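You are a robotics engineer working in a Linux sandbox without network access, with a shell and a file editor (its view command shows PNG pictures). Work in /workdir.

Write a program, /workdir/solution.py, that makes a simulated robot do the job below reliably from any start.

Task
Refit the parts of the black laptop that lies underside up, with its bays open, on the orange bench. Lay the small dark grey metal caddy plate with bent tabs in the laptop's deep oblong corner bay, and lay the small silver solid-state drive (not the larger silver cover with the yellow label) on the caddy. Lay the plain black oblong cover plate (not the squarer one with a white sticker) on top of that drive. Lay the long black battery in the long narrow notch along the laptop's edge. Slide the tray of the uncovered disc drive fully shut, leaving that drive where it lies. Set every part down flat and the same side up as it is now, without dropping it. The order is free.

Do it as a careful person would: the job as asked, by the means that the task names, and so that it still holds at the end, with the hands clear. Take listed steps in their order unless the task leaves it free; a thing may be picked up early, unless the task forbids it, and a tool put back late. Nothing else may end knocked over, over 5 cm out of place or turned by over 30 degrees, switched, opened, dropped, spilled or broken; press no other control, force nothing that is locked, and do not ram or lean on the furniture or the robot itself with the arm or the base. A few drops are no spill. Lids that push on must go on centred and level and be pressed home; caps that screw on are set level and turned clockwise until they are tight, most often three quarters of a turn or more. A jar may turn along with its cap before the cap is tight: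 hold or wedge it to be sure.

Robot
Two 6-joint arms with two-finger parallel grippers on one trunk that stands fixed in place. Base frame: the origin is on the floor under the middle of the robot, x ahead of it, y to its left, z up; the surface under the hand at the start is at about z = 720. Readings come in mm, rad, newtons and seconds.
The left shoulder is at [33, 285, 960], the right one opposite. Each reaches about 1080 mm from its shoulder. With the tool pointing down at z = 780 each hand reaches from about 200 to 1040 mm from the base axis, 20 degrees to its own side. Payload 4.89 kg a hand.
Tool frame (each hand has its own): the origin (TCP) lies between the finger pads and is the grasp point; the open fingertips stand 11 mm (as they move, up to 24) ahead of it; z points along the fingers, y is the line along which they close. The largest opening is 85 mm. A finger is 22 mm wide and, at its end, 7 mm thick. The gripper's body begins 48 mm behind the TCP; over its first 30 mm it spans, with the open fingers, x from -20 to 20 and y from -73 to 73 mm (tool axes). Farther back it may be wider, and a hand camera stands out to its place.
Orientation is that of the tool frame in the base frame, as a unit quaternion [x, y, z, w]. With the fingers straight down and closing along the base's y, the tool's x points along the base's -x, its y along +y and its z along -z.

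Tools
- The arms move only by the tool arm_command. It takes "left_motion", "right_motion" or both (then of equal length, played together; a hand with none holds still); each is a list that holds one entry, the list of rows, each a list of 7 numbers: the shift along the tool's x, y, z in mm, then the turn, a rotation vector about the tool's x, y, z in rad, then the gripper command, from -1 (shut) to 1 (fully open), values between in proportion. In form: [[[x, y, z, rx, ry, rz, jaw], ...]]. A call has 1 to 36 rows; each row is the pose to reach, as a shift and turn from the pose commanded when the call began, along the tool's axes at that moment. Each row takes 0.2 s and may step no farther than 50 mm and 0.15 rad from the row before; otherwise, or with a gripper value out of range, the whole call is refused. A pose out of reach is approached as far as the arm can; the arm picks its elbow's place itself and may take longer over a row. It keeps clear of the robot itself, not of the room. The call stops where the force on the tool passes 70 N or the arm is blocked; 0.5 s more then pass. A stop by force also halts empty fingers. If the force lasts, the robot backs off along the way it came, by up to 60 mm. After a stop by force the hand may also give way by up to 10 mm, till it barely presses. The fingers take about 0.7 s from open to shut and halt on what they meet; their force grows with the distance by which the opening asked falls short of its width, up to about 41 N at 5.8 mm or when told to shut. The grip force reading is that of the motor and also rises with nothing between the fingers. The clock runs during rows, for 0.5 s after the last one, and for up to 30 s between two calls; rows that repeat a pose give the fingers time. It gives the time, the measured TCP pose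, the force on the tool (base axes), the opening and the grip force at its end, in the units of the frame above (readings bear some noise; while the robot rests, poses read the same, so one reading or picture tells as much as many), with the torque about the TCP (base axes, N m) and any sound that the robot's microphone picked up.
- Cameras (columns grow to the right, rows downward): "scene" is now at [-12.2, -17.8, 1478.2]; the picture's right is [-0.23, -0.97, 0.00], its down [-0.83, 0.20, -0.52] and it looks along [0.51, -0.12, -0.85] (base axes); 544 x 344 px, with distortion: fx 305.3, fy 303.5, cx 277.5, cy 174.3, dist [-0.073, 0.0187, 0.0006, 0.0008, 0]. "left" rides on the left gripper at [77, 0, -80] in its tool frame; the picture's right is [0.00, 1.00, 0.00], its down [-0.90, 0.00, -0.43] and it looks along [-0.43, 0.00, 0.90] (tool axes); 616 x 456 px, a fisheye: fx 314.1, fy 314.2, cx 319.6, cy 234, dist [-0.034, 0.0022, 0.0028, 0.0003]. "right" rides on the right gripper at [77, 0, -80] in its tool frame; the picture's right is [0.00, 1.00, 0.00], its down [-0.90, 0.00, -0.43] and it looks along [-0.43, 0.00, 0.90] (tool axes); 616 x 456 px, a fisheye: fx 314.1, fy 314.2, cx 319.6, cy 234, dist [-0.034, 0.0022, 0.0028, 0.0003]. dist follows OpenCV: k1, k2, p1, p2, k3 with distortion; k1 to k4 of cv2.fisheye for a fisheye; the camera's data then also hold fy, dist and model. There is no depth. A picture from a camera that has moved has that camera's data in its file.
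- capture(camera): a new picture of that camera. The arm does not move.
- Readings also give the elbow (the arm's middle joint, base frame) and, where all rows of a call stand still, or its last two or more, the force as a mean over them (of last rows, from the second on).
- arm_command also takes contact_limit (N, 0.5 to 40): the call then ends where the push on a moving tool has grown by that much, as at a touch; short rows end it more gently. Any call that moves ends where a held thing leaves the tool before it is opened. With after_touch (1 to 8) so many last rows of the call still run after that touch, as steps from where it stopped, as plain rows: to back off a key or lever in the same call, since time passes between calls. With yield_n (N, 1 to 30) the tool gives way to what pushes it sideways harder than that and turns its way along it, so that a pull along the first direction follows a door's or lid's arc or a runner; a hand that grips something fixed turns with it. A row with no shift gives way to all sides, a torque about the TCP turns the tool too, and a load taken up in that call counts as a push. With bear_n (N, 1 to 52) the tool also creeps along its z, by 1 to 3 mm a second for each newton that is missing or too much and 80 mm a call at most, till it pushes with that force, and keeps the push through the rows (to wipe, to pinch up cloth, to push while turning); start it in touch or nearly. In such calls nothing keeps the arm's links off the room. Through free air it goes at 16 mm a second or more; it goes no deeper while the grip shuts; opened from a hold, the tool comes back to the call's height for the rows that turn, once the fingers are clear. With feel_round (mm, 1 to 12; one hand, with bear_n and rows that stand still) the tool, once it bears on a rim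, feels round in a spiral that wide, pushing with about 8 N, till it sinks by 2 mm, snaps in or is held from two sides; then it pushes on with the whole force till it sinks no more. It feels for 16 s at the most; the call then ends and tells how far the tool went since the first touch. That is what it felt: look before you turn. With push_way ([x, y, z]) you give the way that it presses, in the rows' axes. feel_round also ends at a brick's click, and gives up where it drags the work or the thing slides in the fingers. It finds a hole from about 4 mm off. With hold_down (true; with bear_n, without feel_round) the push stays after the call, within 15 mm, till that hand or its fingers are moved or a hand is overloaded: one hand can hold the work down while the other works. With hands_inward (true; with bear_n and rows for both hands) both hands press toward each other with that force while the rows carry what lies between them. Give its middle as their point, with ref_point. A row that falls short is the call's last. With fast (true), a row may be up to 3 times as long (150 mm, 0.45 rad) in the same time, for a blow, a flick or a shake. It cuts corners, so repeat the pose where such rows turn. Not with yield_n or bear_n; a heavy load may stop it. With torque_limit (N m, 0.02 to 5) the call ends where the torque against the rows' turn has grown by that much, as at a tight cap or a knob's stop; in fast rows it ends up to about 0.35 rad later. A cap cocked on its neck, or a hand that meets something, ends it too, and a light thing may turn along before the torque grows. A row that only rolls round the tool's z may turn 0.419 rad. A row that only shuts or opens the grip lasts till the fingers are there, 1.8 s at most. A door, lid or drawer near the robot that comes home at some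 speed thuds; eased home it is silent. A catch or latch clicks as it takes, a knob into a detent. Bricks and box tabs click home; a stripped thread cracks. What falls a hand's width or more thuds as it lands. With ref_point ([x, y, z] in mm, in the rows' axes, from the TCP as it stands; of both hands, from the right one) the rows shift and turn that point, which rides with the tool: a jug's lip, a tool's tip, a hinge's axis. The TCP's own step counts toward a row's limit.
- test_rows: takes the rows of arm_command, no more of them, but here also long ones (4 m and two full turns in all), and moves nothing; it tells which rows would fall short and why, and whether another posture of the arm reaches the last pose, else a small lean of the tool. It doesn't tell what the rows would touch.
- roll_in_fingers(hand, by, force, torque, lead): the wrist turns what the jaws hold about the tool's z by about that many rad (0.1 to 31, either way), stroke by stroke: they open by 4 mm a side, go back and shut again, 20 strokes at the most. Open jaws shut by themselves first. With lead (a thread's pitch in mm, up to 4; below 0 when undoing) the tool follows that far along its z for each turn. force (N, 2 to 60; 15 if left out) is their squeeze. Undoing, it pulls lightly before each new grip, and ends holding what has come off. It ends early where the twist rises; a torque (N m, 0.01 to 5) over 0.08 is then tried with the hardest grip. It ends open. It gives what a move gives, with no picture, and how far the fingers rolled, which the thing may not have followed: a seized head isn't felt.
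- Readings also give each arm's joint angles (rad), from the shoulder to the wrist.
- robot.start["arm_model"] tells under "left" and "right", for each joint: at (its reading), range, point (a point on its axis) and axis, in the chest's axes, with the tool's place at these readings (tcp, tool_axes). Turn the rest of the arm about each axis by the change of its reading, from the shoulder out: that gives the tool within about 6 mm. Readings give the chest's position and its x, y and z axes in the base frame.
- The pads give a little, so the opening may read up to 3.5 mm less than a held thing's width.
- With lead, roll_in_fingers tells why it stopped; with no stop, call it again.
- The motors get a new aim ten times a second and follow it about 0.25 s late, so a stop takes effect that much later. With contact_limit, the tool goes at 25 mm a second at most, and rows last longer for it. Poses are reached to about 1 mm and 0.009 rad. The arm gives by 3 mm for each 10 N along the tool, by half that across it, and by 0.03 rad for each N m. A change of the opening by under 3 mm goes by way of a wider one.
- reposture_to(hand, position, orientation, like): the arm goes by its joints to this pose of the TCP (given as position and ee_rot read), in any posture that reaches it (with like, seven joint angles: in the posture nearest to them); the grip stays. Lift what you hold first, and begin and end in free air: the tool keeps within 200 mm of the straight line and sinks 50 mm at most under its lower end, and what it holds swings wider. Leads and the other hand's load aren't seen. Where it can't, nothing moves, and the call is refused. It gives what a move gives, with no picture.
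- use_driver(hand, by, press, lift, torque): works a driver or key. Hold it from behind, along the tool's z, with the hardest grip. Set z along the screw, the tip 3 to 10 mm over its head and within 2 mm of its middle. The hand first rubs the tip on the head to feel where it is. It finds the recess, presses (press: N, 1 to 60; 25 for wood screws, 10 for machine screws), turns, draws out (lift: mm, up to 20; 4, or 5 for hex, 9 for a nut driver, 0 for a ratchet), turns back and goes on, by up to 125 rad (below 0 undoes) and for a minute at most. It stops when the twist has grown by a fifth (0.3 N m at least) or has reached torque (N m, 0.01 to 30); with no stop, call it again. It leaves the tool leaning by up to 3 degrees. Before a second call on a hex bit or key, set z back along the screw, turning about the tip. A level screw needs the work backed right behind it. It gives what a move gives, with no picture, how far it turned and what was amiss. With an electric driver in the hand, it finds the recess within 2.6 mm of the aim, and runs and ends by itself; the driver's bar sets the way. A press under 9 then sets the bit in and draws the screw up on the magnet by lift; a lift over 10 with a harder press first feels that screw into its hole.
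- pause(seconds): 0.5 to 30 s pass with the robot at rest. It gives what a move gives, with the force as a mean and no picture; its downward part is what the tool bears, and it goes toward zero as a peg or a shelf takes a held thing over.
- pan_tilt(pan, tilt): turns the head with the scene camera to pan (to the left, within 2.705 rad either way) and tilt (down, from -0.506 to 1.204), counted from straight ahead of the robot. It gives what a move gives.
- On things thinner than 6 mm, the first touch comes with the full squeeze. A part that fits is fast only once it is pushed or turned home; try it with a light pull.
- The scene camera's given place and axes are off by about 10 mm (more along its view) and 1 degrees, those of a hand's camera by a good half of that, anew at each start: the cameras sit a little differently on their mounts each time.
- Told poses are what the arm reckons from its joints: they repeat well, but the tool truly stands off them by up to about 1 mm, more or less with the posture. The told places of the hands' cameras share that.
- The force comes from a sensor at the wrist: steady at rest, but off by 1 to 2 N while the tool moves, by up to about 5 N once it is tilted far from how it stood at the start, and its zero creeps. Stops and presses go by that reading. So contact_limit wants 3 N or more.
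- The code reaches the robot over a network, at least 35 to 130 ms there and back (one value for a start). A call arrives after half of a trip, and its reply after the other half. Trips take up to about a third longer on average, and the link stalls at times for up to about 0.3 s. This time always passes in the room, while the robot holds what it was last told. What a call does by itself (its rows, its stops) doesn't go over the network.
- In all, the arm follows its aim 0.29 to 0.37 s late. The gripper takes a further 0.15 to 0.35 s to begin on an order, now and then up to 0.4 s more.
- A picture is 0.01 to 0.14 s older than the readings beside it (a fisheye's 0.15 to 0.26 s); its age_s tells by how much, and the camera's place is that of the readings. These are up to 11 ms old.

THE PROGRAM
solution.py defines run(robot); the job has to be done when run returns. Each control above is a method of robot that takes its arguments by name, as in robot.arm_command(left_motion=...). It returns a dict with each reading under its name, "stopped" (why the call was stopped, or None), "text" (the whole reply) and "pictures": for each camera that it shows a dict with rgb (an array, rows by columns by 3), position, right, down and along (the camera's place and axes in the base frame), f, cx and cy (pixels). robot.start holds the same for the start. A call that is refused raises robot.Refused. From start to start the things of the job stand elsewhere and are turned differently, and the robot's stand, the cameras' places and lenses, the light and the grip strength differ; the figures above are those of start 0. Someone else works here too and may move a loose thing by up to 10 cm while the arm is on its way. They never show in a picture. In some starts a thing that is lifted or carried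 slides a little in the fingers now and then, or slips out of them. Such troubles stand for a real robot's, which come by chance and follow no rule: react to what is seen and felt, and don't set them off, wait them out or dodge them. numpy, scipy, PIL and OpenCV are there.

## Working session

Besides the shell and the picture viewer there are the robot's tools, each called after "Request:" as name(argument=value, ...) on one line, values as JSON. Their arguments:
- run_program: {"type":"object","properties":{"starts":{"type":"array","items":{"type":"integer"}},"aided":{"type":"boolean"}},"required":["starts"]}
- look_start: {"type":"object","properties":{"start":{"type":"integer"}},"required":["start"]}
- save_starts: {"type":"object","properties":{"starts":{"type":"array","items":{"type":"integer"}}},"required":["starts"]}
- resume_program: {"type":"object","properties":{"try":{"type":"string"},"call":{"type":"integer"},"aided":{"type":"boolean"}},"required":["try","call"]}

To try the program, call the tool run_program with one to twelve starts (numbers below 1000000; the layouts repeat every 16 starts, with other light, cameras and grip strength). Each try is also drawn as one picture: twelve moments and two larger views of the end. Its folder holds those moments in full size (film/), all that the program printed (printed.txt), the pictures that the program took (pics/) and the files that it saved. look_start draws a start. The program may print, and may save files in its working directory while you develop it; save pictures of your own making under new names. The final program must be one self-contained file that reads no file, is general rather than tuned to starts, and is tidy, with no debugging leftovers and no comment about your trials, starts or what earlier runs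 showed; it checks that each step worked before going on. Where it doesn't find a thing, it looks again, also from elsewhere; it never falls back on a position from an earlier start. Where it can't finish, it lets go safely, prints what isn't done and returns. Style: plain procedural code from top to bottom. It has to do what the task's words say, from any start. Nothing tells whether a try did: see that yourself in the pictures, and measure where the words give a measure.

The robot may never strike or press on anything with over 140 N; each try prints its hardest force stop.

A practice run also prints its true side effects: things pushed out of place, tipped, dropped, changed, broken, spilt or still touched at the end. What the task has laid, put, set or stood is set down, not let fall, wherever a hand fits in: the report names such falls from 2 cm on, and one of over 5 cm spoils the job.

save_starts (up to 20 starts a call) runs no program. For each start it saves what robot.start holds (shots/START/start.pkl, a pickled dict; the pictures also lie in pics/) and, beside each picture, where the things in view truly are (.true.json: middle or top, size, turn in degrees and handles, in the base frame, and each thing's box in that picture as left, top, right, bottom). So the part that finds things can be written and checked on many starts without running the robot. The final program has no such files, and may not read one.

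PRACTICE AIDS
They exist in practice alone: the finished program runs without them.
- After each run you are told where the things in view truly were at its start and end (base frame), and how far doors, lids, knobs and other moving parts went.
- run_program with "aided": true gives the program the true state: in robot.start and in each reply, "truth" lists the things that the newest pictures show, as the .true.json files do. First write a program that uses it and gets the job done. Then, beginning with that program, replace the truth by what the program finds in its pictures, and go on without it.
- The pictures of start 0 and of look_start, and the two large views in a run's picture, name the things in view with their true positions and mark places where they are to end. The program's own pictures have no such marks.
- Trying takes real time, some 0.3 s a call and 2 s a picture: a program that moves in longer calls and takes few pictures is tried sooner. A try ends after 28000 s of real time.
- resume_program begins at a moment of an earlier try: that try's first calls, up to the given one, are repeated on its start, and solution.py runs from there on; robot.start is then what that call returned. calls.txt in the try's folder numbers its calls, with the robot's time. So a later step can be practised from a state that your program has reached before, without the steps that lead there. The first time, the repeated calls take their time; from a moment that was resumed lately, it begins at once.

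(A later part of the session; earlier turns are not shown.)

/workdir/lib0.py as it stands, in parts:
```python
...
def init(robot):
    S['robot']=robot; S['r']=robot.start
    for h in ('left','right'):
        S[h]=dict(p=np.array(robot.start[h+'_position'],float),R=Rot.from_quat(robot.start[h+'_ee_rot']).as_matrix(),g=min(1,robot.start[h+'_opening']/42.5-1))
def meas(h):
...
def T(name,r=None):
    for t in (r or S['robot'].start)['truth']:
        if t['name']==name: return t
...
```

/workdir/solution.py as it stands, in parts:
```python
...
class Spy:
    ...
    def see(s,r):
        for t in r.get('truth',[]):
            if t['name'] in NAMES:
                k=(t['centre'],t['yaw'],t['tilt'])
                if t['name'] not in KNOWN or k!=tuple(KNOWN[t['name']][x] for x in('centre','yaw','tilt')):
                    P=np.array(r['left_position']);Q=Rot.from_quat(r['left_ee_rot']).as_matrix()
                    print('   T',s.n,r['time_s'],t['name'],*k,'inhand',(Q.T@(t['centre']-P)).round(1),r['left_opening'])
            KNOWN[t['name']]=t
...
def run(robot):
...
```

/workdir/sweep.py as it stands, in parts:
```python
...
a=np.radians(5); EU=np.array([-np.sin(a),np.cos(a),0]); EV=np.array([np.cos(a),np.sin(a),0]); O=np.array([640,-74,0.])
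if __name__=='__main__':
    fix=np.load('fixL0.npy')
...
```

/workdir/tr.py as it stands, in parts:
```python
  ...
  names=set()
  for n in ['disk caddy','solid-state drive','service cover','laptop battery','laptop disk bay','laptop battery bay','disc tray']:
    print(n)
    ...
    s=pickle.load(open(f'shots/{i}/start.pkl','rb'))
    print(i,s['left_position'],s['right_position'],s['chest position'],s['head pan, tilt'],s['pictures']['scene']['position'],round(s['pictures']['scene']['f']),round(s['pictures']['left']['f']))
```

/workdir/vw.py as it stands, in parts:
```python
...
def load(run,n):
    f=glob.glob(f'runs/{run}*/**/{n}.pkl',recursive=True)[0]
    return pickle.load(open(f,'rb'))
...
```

View /workdir/v/b.png

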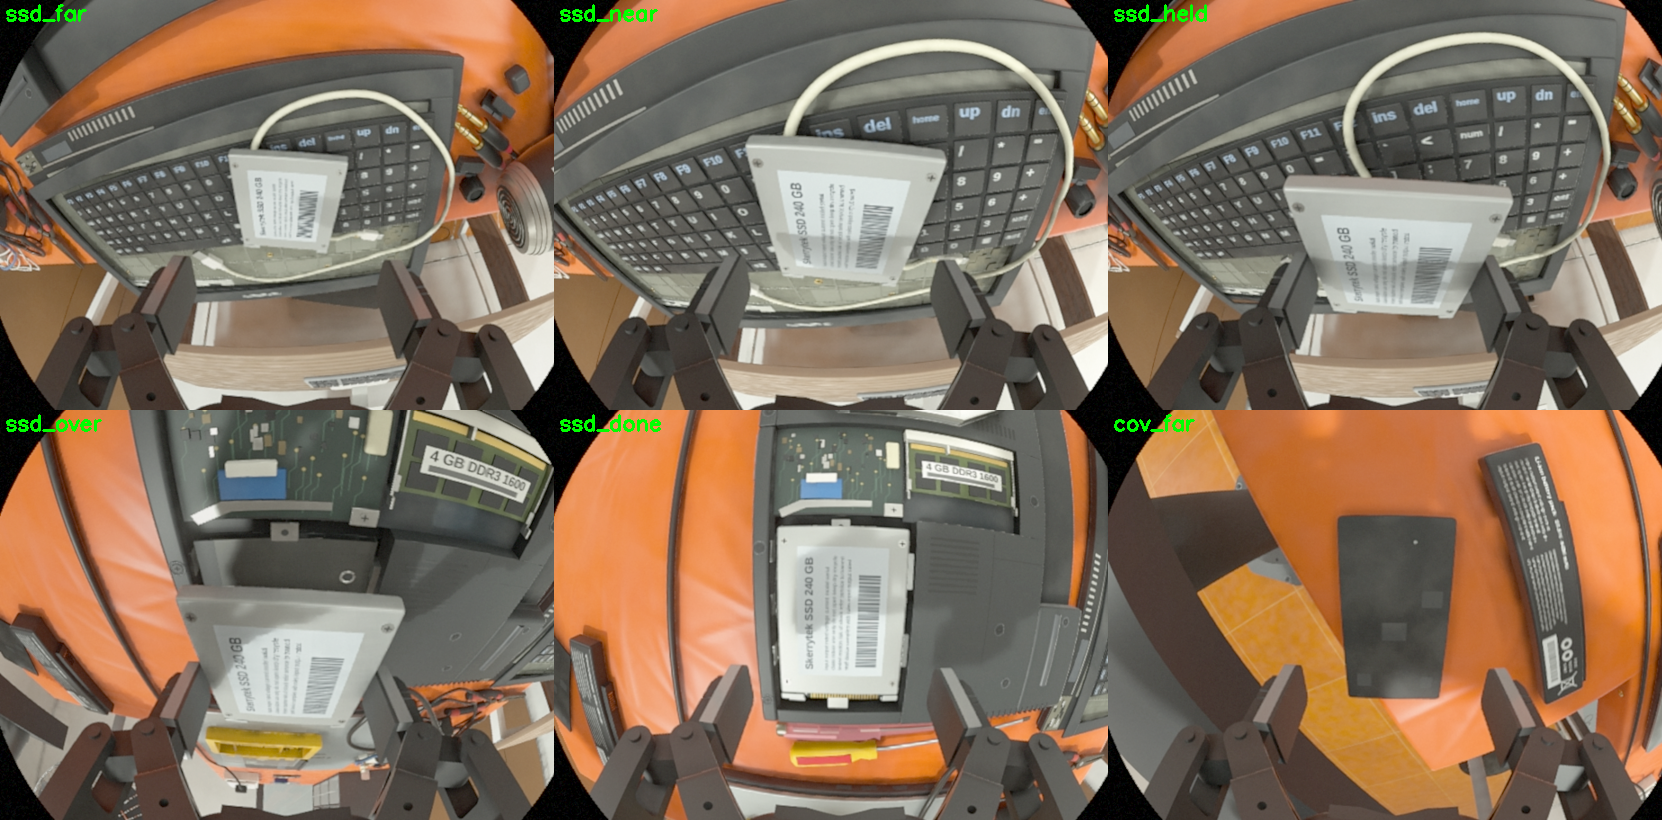

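View /workdir/v/a.png

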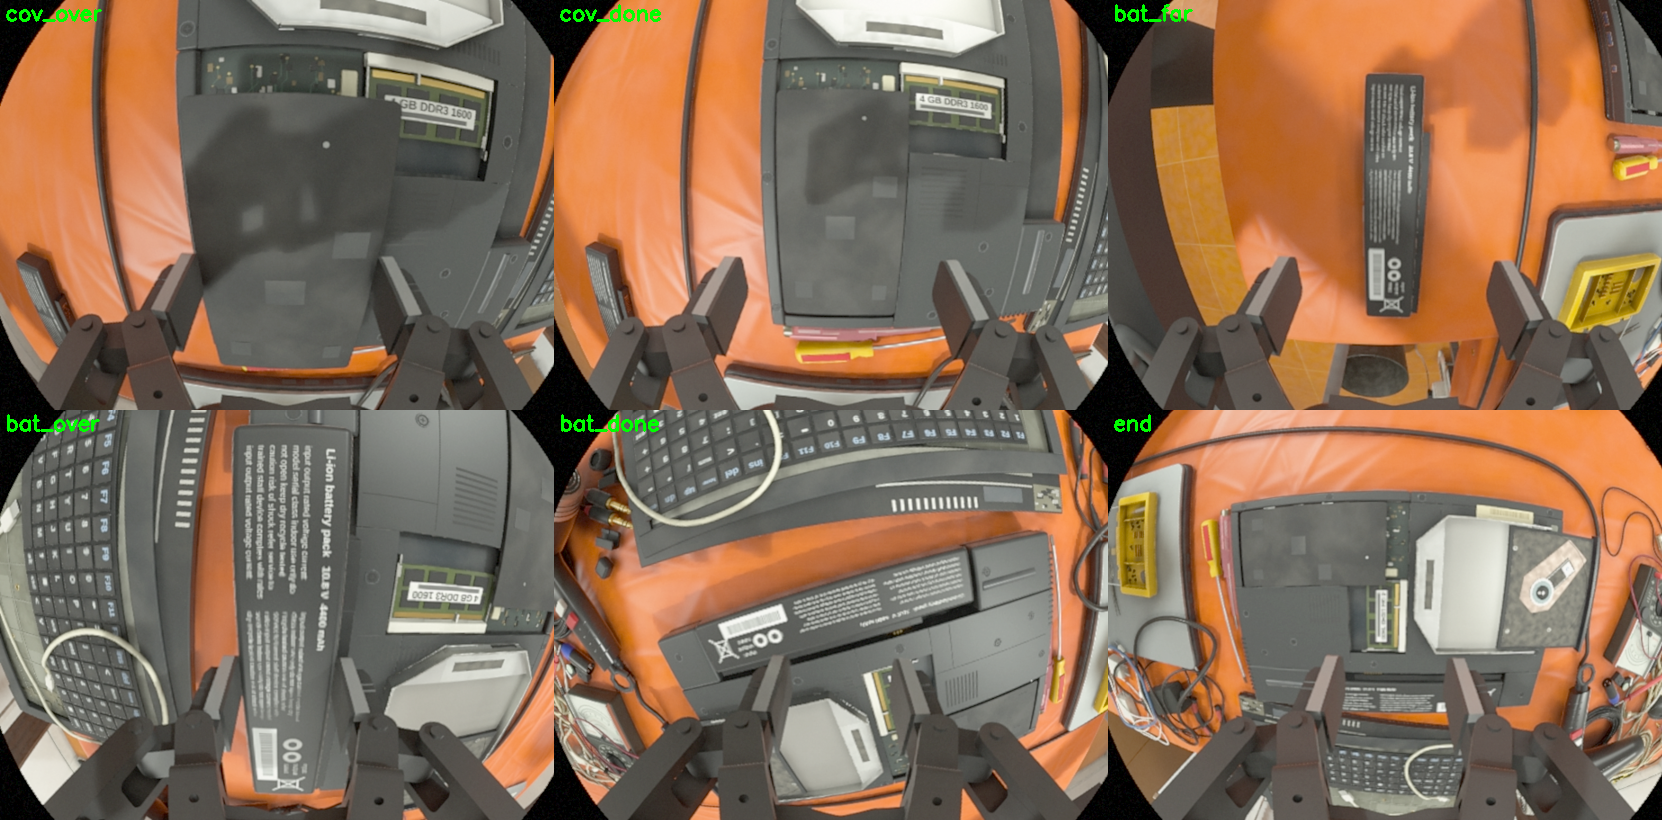

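```bash
cd /workdir; cat > per.py <<'EOF'
import math

import cv2
import numpy as np
from scipy.spatial.transform import Rotation

MOUNT = np.zeros(6)     # correction of the left camera's place (mm) and axes (rad), in its own axes


# ---------------------------------------------------------------- poses

def shift(x=0.0, y=0.0, z=0.0):
    pose = np.eye(4)
    pose[:3, 3] = x, y, z
    return pose


def turn(axis, degrees):
    pose = np.eye(4)
    pose[:3, :3] = Rotation.from_euler(axis, degrees, degrees=True).as_matrix()
    return pose


def nudge(six):
    """The pose made of a shift (mm) and a rotation vector (rad)."""
    pose = shift(*six[:3])
    pose[:3, :3] = Rotation.from_rotvec(six[3:6]).as_matrix()
    return pose


def between(a, b):
    """Shift and rotation vector that lead from pose a to pose b, in the axes of a."""
    d = np.linalg.inv(a) @ b
    return np.r_[d[:3, 3], Rotation.from_matrix(d[:3, :3]).as_rotvec()]


def apply(pose, points):
    return np.asarray(points, float) @ pose[:3, :3].T + pose[:3, 3]


def heading(pose):
    return math.degrees(math.atan2(pose[1, 0], pose[0, 0]))


def tilt(pose):
    return math.degrees(math.acos(min(1.0, pose[2, 2])))


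def wrap(angle, middle=0.0, period=360.0):
    return (angle - middle + period / 2) % period + middle - period / 2


def tips(opening):
    """How far the fingertips stand ahead of the TCP."""
    return float(np.interp(opening, [0, 20, 40, 55, 70, 76, 81.3, 85.1], [23.5, 23.8, 22.4, 19.7, 15.9, 14.2, 12.4, 10.6]))


# ---------------------------------------------------------------- models

def line(a, b, z, wall=0.0, sign=0):
    """An edge from a to b at height z with its inside on the left. It has a wall that deep
    under it; sign is 1 if the inside is the brighter side, -1 if the darker, 0 if either."""
    return [(np.array([*a, z], float), np.array([*b, z], float), wall, sign)]


def ring(corners, z, wall=0.0, sign=0):
    return [line(a, b, z, wall, sign)[0] for a, b in zip(corners, corners[1:] + corners[:1])]


def patch(x0, x1, y0, y1, z, wall=0.0, sign=0):
    return ring([(x0, y0), (x1, y0), (x1, y1), (x0, y1)], z, wall, sign)


def model(box, tone, edges, spacing=4.0):
    """Sample the edges of a thing whose body fills box = (x0, x1, y0, y1, z0, z1)."""
    rows = []
    for number, (a, b, wall, sign) in enumerate(edges):
        length = np.linalg.norm(b - a)
        along = (b - a) / length
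        count = max(1, round((length - 2) / spacing))
        for k in range(count):
            point = a + along * (1 + (k + 0.5) * (length - 2) / count)
            rows.append([*point, *along, (length - 2) / count, wall, sign, number])
    rows = np.array(rows)
    return dict(box=box, tone=tone, point=rows[:, :3], along=rows[:, 3:6], out=np.cross(rows[:, 3:6], [0, 0, 1]),
                length=rows[:, 6], wall=rows[:, 7], sign=rows[:, 8], edge=rows[:, 9].astype(int))


def corners_of(box):
    return np.array([[x, y, z] for x in box[:2] for y in box[2:4] for z in box[4:]], float)


# ---------------------------------------------------------------- seeing

def make_view(picture, tool, opening):
    told = shift(*picture["position"])
    u, _, vt = np.linalg.svd(np.array([picture["right"], picture["down"], picture["along"]], float).T)
    told[:3, :3] = u @ vt
    image = cv2.GaussianBlur(picture["rgb"].astype(np.float32), (0, 0), 0.6)
    return dict(picture, told=told, image=image, tool=tool, opening=opening)


def eye(view, mount=None):
    return view["told"] @ nudge(MOUNT if mount is None else mount)


def project(view, points, mount=None):
    """Pixels of base-frame points in a hand camera's fisheye picture."""
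    q = apply(np.linalg.inv(eye(view, mount)), points)
    radius = np.hypot(q[..., 0], q[..., 1]) + 1e-9
    angle = np.minimum(np.arctan2(radius, q[..., 2]), 1.5)
    scale = angle * np.polyval([*view["dist"][3::-1], 1], angle ** 2) / radius
    return np.stack([view["f"] * q[..., 0] * scale + view["cx"], view["fy"] * q[..., 1] * scale + view["cy"]], -1)


def sample(image, pixels, how=cv2.INTER_LINEAR):
    pixels = pixels.astype(np.float32)
    return cv2.remap(image, pixels[..., 0], pixels[..., 1], how)


def clear_mask(view, hidden_by=()):
    """Where the picture shows the room, and neither the gripper nor the given (model, pose) pairs."""
    rows, columns = view["image"].shape[:2]
    mask = np.zeros((rows, columns), np.uint8)
    cv2.circle(mask, (columns // 2, rows // 2), int(0.49 * columns), 1, -1)
    mask[:3], mask[-22:], mask[:, :3], mask[:, -3:] = 0, 0, 0, 0
    half, tip = view["opening"] / 2, tips(view["opening"])
    solids = [apply(pose, corners_of(thing["box"])) for thing, pose in hidden_by]
    for side in (-1, 1):
        pad = corners_of((-11, 11, side * half, side * (half + 8), tip - 38, tip))
        link = np.r_[corners_of((-18, 18, side * half, side * (half + 24), tip - 55, tip - 36)),
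                     corners_of((-20, 20, side * 10, side * (half / 2 + 52), -75, -60))]
        solids += [apply(view["tool"], pad), apply(view["tool"], link)]
    for solid in solids:
        a, b = np.triu_indices(len(solid), 1)
        hull = cv2.convexHull(project(view, np.r_[solid, (solid[a] + solid[b]) / 2]).astype(np.int32))
        cv2.fillConvexPoly(mask, hull, 0)
        cv2.polylines(mask, [hull], True, 0, 7)
    return mask


def match_edges(view, thing, pose, reach, mask):
    """For each visible sample of a model's edges, the best edge in the picture within reach pixels across it."""
    camera = apply(np.linalg.inv(pose), eye(view)[:3, 3])
    point = thing["point"].copy()
    wall_seen = np.sum((camera - point) * thing["out"], 1) > 0
    point[:, 2] -= thing["wall"] * wall_seen
    middle = project(view, apply(pose, point))
    along = project(view, apply(pose, point + thing["along"])) - middle
    across = np.c_[-along[:, 1], along[:, 0]] / np.linalg.norm(along, axis=1)[:, None]
    across *= np.sign(np.sum(across * (project(view, apply(pose, point + thing["out"])) - middle), 1))[:, None]
    steps = np.arange(-reach - 1, reach + 1.01, 0.5)
    spots = middle[:, None] + across[:, None] * steps[:, None]
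    profile = sum(sample(view["image"], spots + (along * thing["length"][:, None] * k)[:, None], cv2.INTER_CUBIC)
                  for k in (-0.4, -0.2, 0, 0.2, 0.4)) / 5
    slope = profile[:, :-2] - profile[:, 2:]
    sign = thing["sign"][:, None]
    strength = np.where(sign == 0, np.sqrt(np.mean(slope ** 2, 2)), sign * slope.mean(2))
    inner, offsets = strength[:, 1:-1], steps[2:-2]
    peaks = (inner >= strength[:, :-2]) & (inner > strength[:, 2:])
    best = np.argmax(peaks * inner * np.exp(-(offsets / reach) ** 2), 1)
    rows = np.arange(len(point))
    before, top, after = (strength[rows, best + k] for k in range(3))
    offset = offsets[best] + 0.25 * (after - before) / np.maximum(2 * top - before - after, 1e-6)
    visible = sample(mask, middle[:, None], cv2.INTER_NEAREST)[:, 0] > 0
    found = visible & peaks[rows, best] & (top > 1.5)
    offset = np.where(found, offset, 0)
    return dict(view=view, point=point, pixel=middle + across * offset[:, None], across=across, offset=offset,
                visible=visible, weight=found * top / (np.abs(top) + 6))


def misfit(matches, pose, mount):
    return np.concatenate([np.sum((project(m["view"], apply(pose, m["point"]), mount) - m["pixel"]) * m["across"], 1)
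                           for m in matches])


def solve(matches, pose, prior, slack, scale, mount_slack=None):
    """Robust least squares for the pose, which is drawn toward prior as tightly as slack
    (mm and degrees) says. With mount_slack it corrects the camera's mount too."""
    slack = np.r_[slack, [] if mount_slack is None else mount_slack]
    slack = slack * np.tile([1, 1, 1, 0.01745, 0.01745, 0.01745], len(slack) // 6)
    steps = np.diag(np.tile([0.01, 0.01, 0.01, 1e-4, 1e-4, 1e-4], len(slack) // 6))
    x = np.r_[between(prior, pose), MOUNT][:len(slack)]
    weight = np.concatenate([m["weight"] for m in matches])
    for soften in (3, 2, 1, 1, 1):
        trials = [misfit(matches, prior @ nudge(y), y[6:] if len(y) > 6 else None) for y in [x, *(x + steps)]]
        jacobian = (np.array(trials[1:]) - trials[0]).T / steps.diagonal()
        w = weight / (1 + (trials[0] / (scale * soften)) ** 2) ** 2
        x -= np.linalg.solve(jacobian.T * w @ jacobian + np.diag(slack ** -2), jacobian.T * w @ trials[0] + x / slack ** 2)
    if len(x) > 6:
        MOUNT[:] = x[6:]
    return prior @ nudge(x)


def fit(views, thing, pose, slack, hidden_by=(), reaches=(7, 4, 3, 2), mount_slack=None):
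    """Fit a model to the edges in some views. Gives its pose and the share of its edges that are borne out."""
    masks = [clear_mask(view, hidden_by) for view in views]
    prior = pose
    for reach in reaches:
        matches = [match_edges(view, thing, pose, reach, mask) for view, mask in zip(views, masks)]
        pose = solve(matches, pose, prior, slack, reach / 2.5, mount_slack)
    agree = (np.abs(misfit(matches, pose, None)) < 1) * np.concatenate([m["weight"] for m in matches])
    visible = np.concatenate([m["visible"] for m in matches])
    return pose, agree.sum() / max(visible.sum(), 0.4 * len(visible))


def likeness(colours, tone):
    """From 0 to 1, how well colours suit a thing that is 'grey' (of any shade), 'dark' or 'silver'."""
    high, low = colours.max(-1), colours.min(-1)
    grey = np.clip((0.45 - (high - low) / (high + 25)) / 0.2, 0, 1)
    light = np.clip((low - 70) / 50, 0, 1)
    return grey * dict(grey=1, dark=1 - light, silver=light)[tone]


def candidates(view, thing, centre, radius, yaws, cell=2.0, hidden_by=(), count=4):
    """The likeliest level poses of a thing within radius of centre, by matching its outline in a top view."""
    half = int(np.linalg.norm(corners_of(thing["box"])[:, :2], axis=1).max() / cell) + 6
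    span = np.arange(-int(radius / cell) - half, int(radius / cell) + half + 1) * cell
    x, y = np.meshgrid(span, span)
    pixels = project(view, np.dstack([x, y, 0 * x]) + centre)
    clear = cv2.erode(sample(clear_mask(view, hidden_by), pixels, cv2.INTER_NEAREST), np.ones((3, 3)))
    top = sample(view["image"], pixels)
    gx, gy = (cv2.Sobel(np.sqrt(top + 4), -1, k, 1 - k) for k in (1, 0))
    power = np.sum(gx ** 2 + gy ** 2, 2) + 20
    maps = np.dstack([np.sum(gx ** 2 - gy ** 2, 2) / power, np.sum(2 * gx * gy, 2) / power, likeness(top, thing["tone"]) - 0.5])
    maps = cv2.GaussianBlur((maps * clear[..., None]).astype(np.float32), (0, 0), 0.8)
    x0, x1, y0, y1 = thing["box"][:4]
    grid = np.dstack(np.meshgrid(*[np.arange(-half, half + 1) * cell] * 2))
    best = np.full((len(span) - 2 * half,) * 2, -1.0)
    best_yaw = np.zeros_like(best)
    for yaw in yaws:
        spin = turn("z", yaw)[:2, :2]
        template = np.zeros((2 * half + 1, 2 * half + 1, 3), np.float32)
        column, row = np.round(thing["point"][:, :2] @ spin.T / cell).astype(int).T + half
        double = 2 * np.arctan2(*(thing["out"][:, :2] @ spin.T).T[::-1])
        np.add.at(template, (row, column), np.c_[np.cos(double), np.sin(double), 0 * double] / len(double))
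        u, v = np.moveaxis(grid @ spin, 2, 0)
        outside = np.maximum.reduce([x0 - u, u - x1, y0 - v, v - y1])
        body, surround = outside < -2, (outside > 2) & (outside < 10)
        template[..., 2] = body / body.sum() - 0.6 * surround / surround.sum()
        score = cv2.matchTemplate(maps, template, cv2.TM_CCORR)
        best_yaw[score > best] = yaw
        best = np.maximum(best, score)
    found = []
    for _ in range(count):
        row, column = np.unravel_index(np.argmax(best), best.shape)
        place = centre + np.array([span[column + half], span[row + half], 0])
        found.append((shift(*place) @ turn("z", best_yaw[row, column]), best[row, column]))
        cv2.circle(best, (int(column), int(row)), int(12 / cell), -1.0, -1)
    return found
EOF
cat > dev.py <<'EOF'
import pickle,glob,cv2,numpy as np
from scipy.spatial.transform import Rotation
import per
from per import *
np.set_printoptions(precision=2,suppress=True,linewidth=160)
def raw(run,n): return pickle.load(open(glob.glob(f'runs/{run}/{n}.pkl')[0],'rb'))
def V(run,n):
    if isinstance(run,int): run=f'006_start{run}'
    d=raw(run,n); r=d['r']; T=shift(*r['left_position']); T[:3,:3]=Rotation.from_quat(r['left_ee_rot']).as_matrix()
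    v=make_view(d['pic'],T,r['left_opening']); v['truth']={t['name']:t for t in d['truth'] or []}; v['name']=f'{run[4:]} {n}'; return v
def gam(im,g=0.6): return (255*(np.clip(im,0,255)/255.)**g).astype(np.uint8)
def overlay(v,items,sc=1.5,mask=None,reach=2):
    im=cv2.resize(gam(v['rgb'][...,::-1]),None,fx=sc,fy=sc,interpolation=cv2.INTER_CUBIC)
    mask=clear_mask(v) if mask is None else mask
    cs,_=cv2.findContours(cv2.resize(mask,None,fx=sc,fy=sc),cv2.RETR_LIST,cv2.CHAIN_APPROX_NONE); cv2.drawContours(im,cs,-1,(255,128,0),1)
    for th,pose in items:
        m=match_edges(v,th,pose,reach,mask); p=project(v,apply(pose,m['point']))
        for q,o,w,vis in zip(p,m['offset'],m['weight'],m['visible']):
            if vis: cv2.circle(im,tuple((((q+0.5)*sc-0.5)*8).astype(int)),10,(0,255,0) if w>0 and abs(o)<1 else (0,0,255),-1,cv2.LINE_AA,3)
    cv2.putText(im,v.get('name',''),(5,20),0,0.6,(0,255,255),2); return im
def montage(ims,c=2,fn='v/a.png'):
    ims=list(ims)
    while len(ims)%c: ims.append(ims[0]*0)
    cv2.imwrite(fn,np.vstack([np.hstack(ims[i:i+c]) for i in range(0,len(ims),c)]))
def P(p): return np.r_[p[:3,3],heading(p),tilt(p)]
EOF
cat > t1.py <<'EOF'
from dev import *
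import time
def R(u0,u1,v0,v1,z,wall=0,sign=1): return patch(u0+0.3,u1+0.3,-(v1-1),-(v0-1),z-752,wall,sign)
# laptop frame: x=u, y=-v, z=0 at the top
E=R(-66,264,-48,180,752,20,0)+R(-28,-16,-37,-26,739.5)[1:]+R(2,14,-37,-26,739.5)+R(32,44,-37,-26,739.5)+R(57.5,65,22.5,32.5,748)+R(85,101,23.5,30.5,748)+R(75,81,-19.5,-2.5,748)+R(82,92,44,95,747)
LAP=model((-66,264,-180,48,-20,0),'grey',E)
ims=[]
for s in (18,21):
    per.MOUNT[:]=0
    v=V(s,'cal0'); t=time.time()
    c=candidates(v,LAP,np.array([650,0,752.]),200,range(0,360,3),cell=3); print(time.time()-t)
    for p,sc in c: print(P(p),sc)
    print(v['truth']['laptop disk bay']['top'])
    p,q=fit([v],LAP,c[0][0],[10,10,10,1,1,3]); print(P(p),q)
    ims.append(overlay(v,[(LAP,p)]))
montage(ims)
EOF
python3 t1.py
```

```text
1.4515092372894287
[635. -75. 752.  93.   0.] 1.0042471885681152
[755. 129. 752. -87.   0.] 0.9669454097747803
[743. 132. 752. -84.   0.] 0.916671872138977
[638. -87. 752.  96.   0.] 0.887256383895874
[640.0, -74.0, 739.0]
[636.83 -74.35 754.23  93.85   0.53] 0.581362023599712
1.4225525856018066
[641. -78. 752.  96.   0.] 0.9926239252090454
[752. 132. 752. -84.   0.] 0.9601213335990906
[629. -75. 752.  93.   0.] 0.8931131362915039
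[752. 117. 752. -84.   0.] 0.8867970705032349
[640.0, -74.0, 739.0]
[640.6  -76.8  752.72  95.02   0.76] 0.6054873882079218
```

View /workdir/v/a.png

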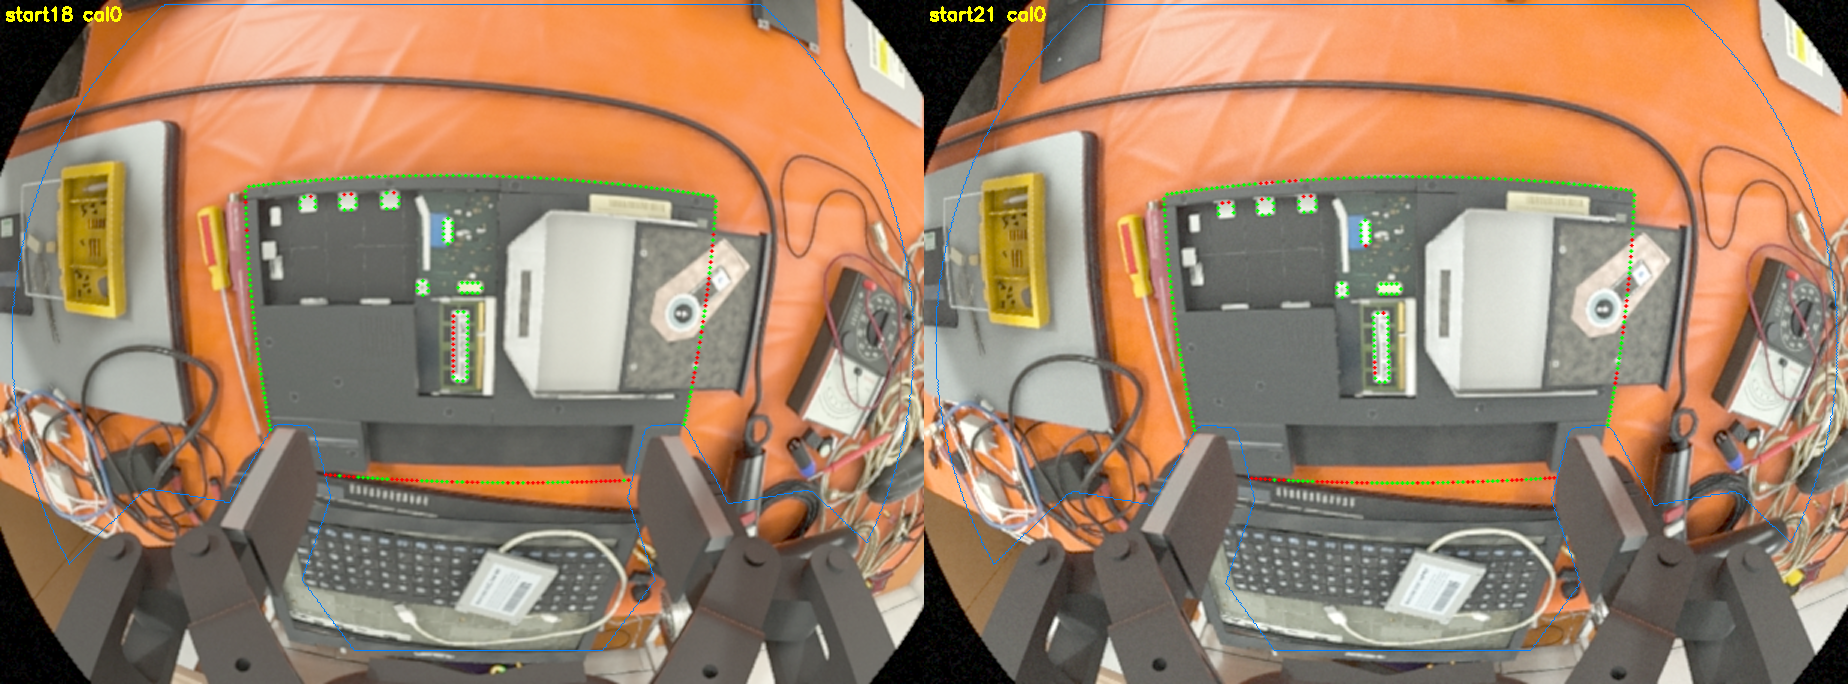

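```bash
cd /workdir; python3 - <<'EOF'
s=open('per.py').read()
s=s.replace("""        link = np.r_[corners_of((-18, 18, side * half, side * (half + 24), tip - 55, tip - 36)),
                     corners_of((-20, 20, side * 10, side * (half / 2 + 52), -75, -60))]""","""        link = np.r_[corners_of((-14, 18, side * (half + 6), side * (half + 22), tip - 48, tip - 38)),
                     corners_of((-14, 18, side * 12, side * (half / 2 + 52), -80, -65))]""")
open('per.py','w').write(s)
EOF
cat > t2.py <<'EOF'
from dev import *
def R(u0,u1,v0,v1,z,wall=0,sign=1): return patch(u0+0.3,u1+0.3,-(v1-1),-(v0-1),z-752,wall,sign)
E=R(-66,264,-48,180,752,20,0)[2:]+R(-28,-16,-37,-26,739.5)[:2]+R(2,14,-37,-26,739.5)[:2]+R(32,44,-37,-26,739.5)[:2]+R(57.5,65,22.5,32.5,748)+R(85,101,23.5,30.5,748)+R(75,81,-19.5,-2.5,748)+R(82,92,44,95,747)
LAP=model((-66,264,-180,48,-20,0),'grey',E,spacing=3)
out={}
for s in range(16,24):
    per.MOUNT[:]=0
    vs=[V(s,f'cal{i}') for i in range(5)]
    pose=shift(640,-74,752)@turn('z',95); t=vs[0]['truth']['laptop disk bay']['top']; pose[:2,3]=t[:2]
    ms=[]
    for v in vs:
        c=candidates(v,LAP,pose[:3,3],20,[93,95,97],cell=1.5,count=3)
        p,q=max((fit([v],LAP,x[0],[10,10,10,1,1,3],reaches=(12,7,4,3,2)) for x in c),key=lambda a:a[1])
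        ms.append(match_edges(v,LAP,p,2,clear_mask(v))); print('  ',P(p),round(q,2))
    for k in (8,3): p=solve(ms,pose,pose,[30,30,30,0.1,0.1,3],k,[8,8,8,1,1,1])
    p,q=fit(vs,LAP,p,[30,30,30,0.1,0.1,3],mount_slack=[8,8,8,1,1,1])
    print(s,t,P(p),round(q,2),per.MOUNT[:3],per.MOUNT[3:]*1000)
    out[s]=(per.MOUNT.copy(),p)
pickle.dump(out,open('cal.pkl','wb'))
montage([overlay(v,[(LAP,p)],1.0) for v in vs],3)
EOF
python3 t2.py
```

```text
   [640.88 -74.57 770.97  94.75   0.79] 0.77
   [637.05 -80.72 761.29  95.2    0.36] 0.54
   [630.83 -86.34 762.02  94.92   0.42] 0.51
   [634.79 -90.87 756.86  93.89   4.45] 0.58
   [630.59 -76.04 749.2   93.99   1.37] 0.41
16 [640.0, -74.0, 739.0] [630.49 -77.51 772.42  90.29   0.74] 0.4 [  2.92   8.31 -11.51] [ 20.99 -32.08  71.15]
   [ 591.46 -119.03  758.32   95.11    0.18] 0.77
   [ 585.82 -123.76  756.72   94.72    1.95] 0.72
   [ 590.95 -118.79  757.31   95.13    0.75] 0.71
   [ 595.72 -125.81  755.15   95.19    0.37] 0.68
   [ 596.01 -125.71  755.88   95.17    0.54] 0.71
17 [590.0, -124.0, 739.0] [ 591.05 -124.24  753.02   95.17    0.49] 0.7 [-4.95 -2.94  2.24] [-2.75  0.73 -0.46]
   [636.86 -74.28 753.73  93.88   0.85] 0.74
   [638.68 -76.06 751.4   93.65   1.66] 0.79
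   [635.34 -72.52 750.64  93.84   1.37] 0.78
   [636.66 -72.69 751.69  93.95   0.72] 0.78
   [639.24 -72.4  751.97  93.97   0.85] 0.74
18 [640.0, -74.0, 739.0] [640.39 -74.86 751.81  95.12   0.47] 0.73 [-0.98  3.23  0.42] [  6.37   7.27 -19.92]
   [ 644.47 -118.86  759.5    95.35    0.46] 0.75
   [ 634.43 -122.54  757.68   94.91    1.68] 0.76
   [ 642.93 -129.24  753.98   94.48    1.16] 0.52
   [ 645.64 -129.86  757.3    95.38    0.62] 0.75
   [ 645.59 -129.51  757.17   95.36    0.92] 0.74
19 [640.0, -124.0, 739.0] [ 640.15 -125.3   752.56   95.2     0.42] 0.75 [-4.68 -5.28  3.12] [ 2.7  -2.43  1.67]
   [592.85 -76.97 762.81  95.52   3.27] 0.69
   [592.96 -72.89 751.84  95.34   1.89] 0.75
   [592.08 -76.7  753.4   95.44   0.83] 0.75
   [588.13 -77.76 752.63  95.7    0.64] 0.76
   [587.93 -76.37 752.07  95.67   0.63] 0.74
20 [590.0, -74.0, 739.0] [590.18 -74.5  752.28  95.35   0.39] 0.73 [ 1.9  -0.78 -0.83] [4.28 4.06 6.34]
   [640.56 -76.29 760.93  95.03   2.67] 0.66
   [642.58 -76.02 751.02  94.77   1.84] 0.79
   [639.9  -76.79 750.73  95.14   1.36] 0.81
   [638.46 -75.92 751.28  95.29   0.87] 0.78
   [638.35 -74.33 751.17  95.15   0.94] 0.76
21 [640.0, -74.0, 739.0] [640.73 -75.24 751.85  95.2    0.41] 0.76 [ 2.27  2.29 -0.61] [ 6.88 -0.74 -1.8 ]
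   [635.75 -72.85 761.87  95.31   0.76] 0.57
   [638.45 -77.74 747.57  94.98   1.79] 0.78
   [638.37 -72.92 748.78  95.23   0.62] 0.78
   [641.24 -73.24 744.46  95.49   0.22] 0.72
   [641.95 -80.66 746.65  95.31   0.76] 0.5
22 [640.0, -74.0, 739.0] [641.77 -76.69 738.69  96.46   1.41] 0.49 [ -0.78 -12.22   8.88] [-39.24  -1.91 -24.23]
   [601.57 -84.7  764.92  94.85   3.44] 0.65
   [600.3  -64.38 754.97  95.     1.68] 0.68
   [598.62 -93.47 754.23  94.07   0.71] 0.48
   [580.03 -85.89 757.44  95.11   0.89] 0.8
   [581.67 -85.4  754.74  95.22   0.83] 0.72
23 [590.0, -74.0, 739.0] [590.76 -74.7  749.08  95.19   0.4 ] 0.74 [ 8.26 -9.48  2.36] [ 9.18 11.9   2.03]
```

View /workdir/v/a.png

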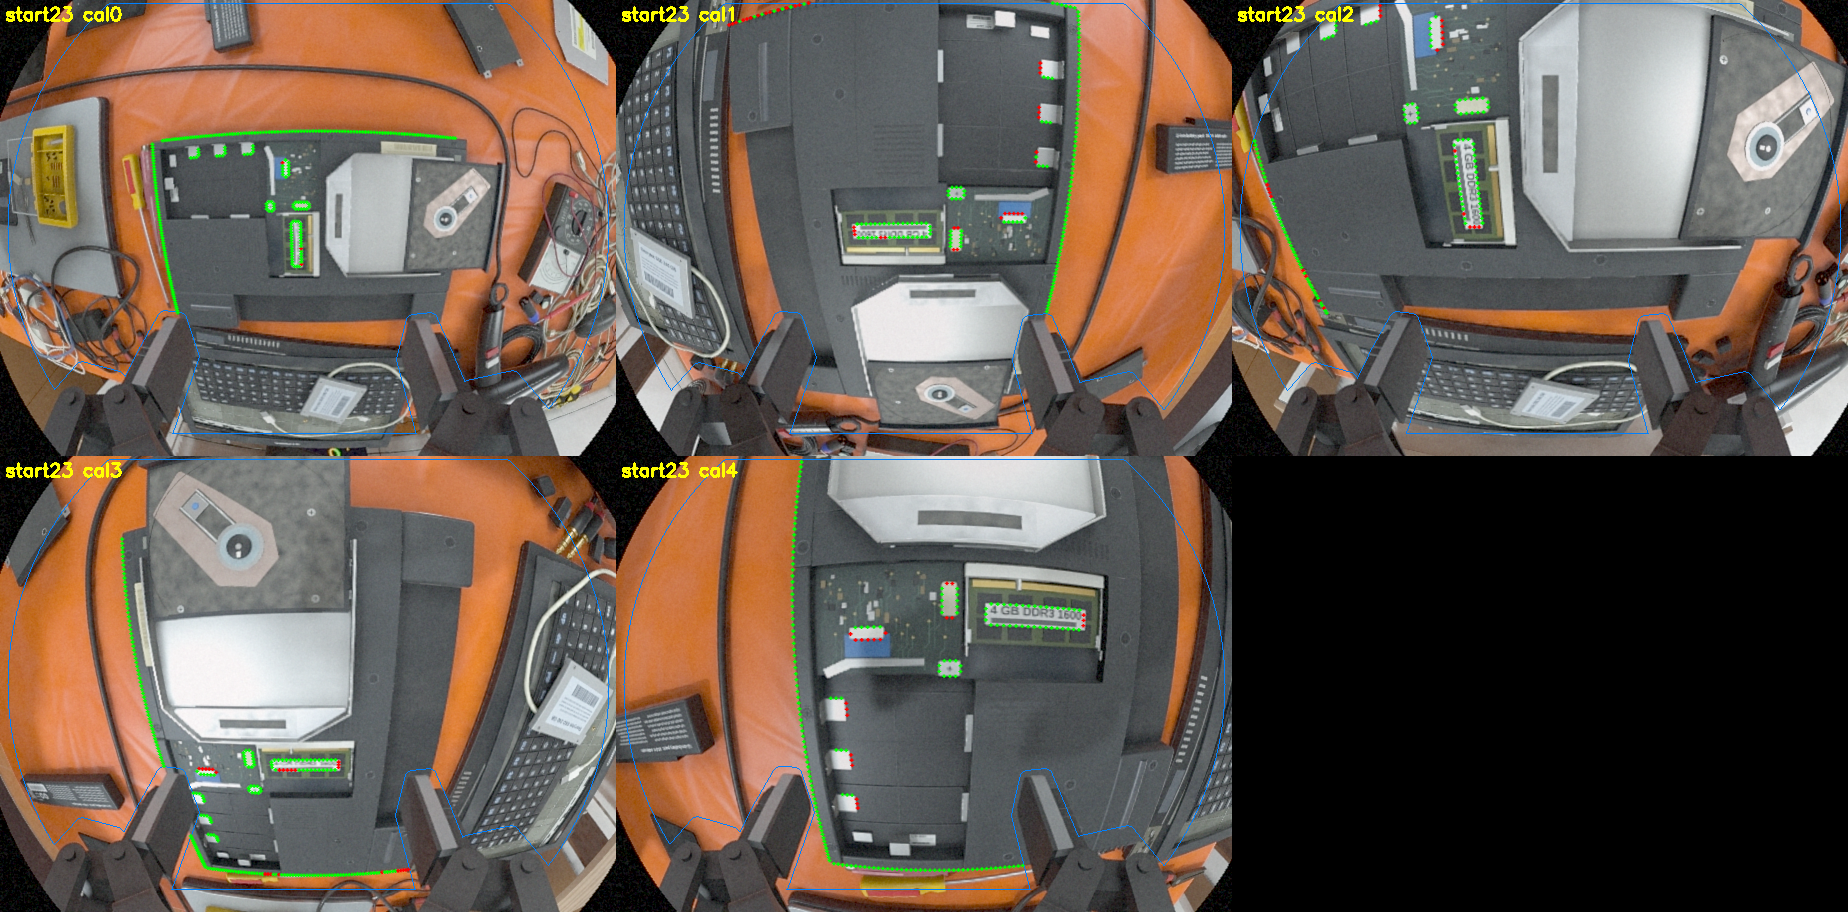

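```bash
cd /workdir; cat > t3.py <<'EOF'
from dev import *
import sys
cal=pickle.load(open('cal.pkl','rb'))
def ortho(names,x0,x1,y0,y1,z,sc,starts=(17,18,19,20,21,23)):
    xs=np.arange(x0,x1,1/sc)+0.5/sc; ys=np.arange(y1,y0,-1/sc)-0.5/sc
    X,Y=np.meshgrid(xs,ys); acc=0; W=0
    for s in starts:
        per.MOUNT[:]=cal[s][0]
        for n in names:
            try: v=V(s,n)
            except IndexError: continue
            px=project(v,apply(cal[s][1],np.dstack([X,Y,0*X+z])))
            w=sample(clear_mask(v),px,cv2.INTER_NEAREST)[...,None]*1.0
            acc=acc+w*sample(v['rgb'].astype(np.float32),px,cv2.INTER_CUBIC); W=W+w
    im=gam((acc/(W+1e-6))[...,::-1],0.6); im=np.ascontiguousarray(im)
    for x in range(int(np.ceil(x0/10))*10,x1,10):
        cv2.line(im,(int((x-x0)*sc),0),(int((x-x0)*sc),8),(0,255,255)); cv2.putText(im,str(x),(int((x-x0)*sc)-10,20),0,0.35,(0,255,255))
        for y in range(int(np.ceil(y0/10))*10,y1,10): cv2.circle(im,(int((x-x0)*sc),int((y1-y)*sc)),1,(0,0,255),-1)
    for y in range(int(np.ceil(y0/10))*10,y1,10): cv2.putText(im,str(y),(0,int((y1-y)*sc)+4),0,0.35,(0,255,255))
    return im
if __name__=='__main__':
    cv2.imwrite('v/a.png',ortho(['cal4'],-75,125,-115,55,-4,7))
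    cv2.imwrite('v/b.png',ortho(['cal0','cal1','cal2','cal3'],-80,320,-190,60,0,4))
EOF
python3 t3.py
```

```text
(no output)
```

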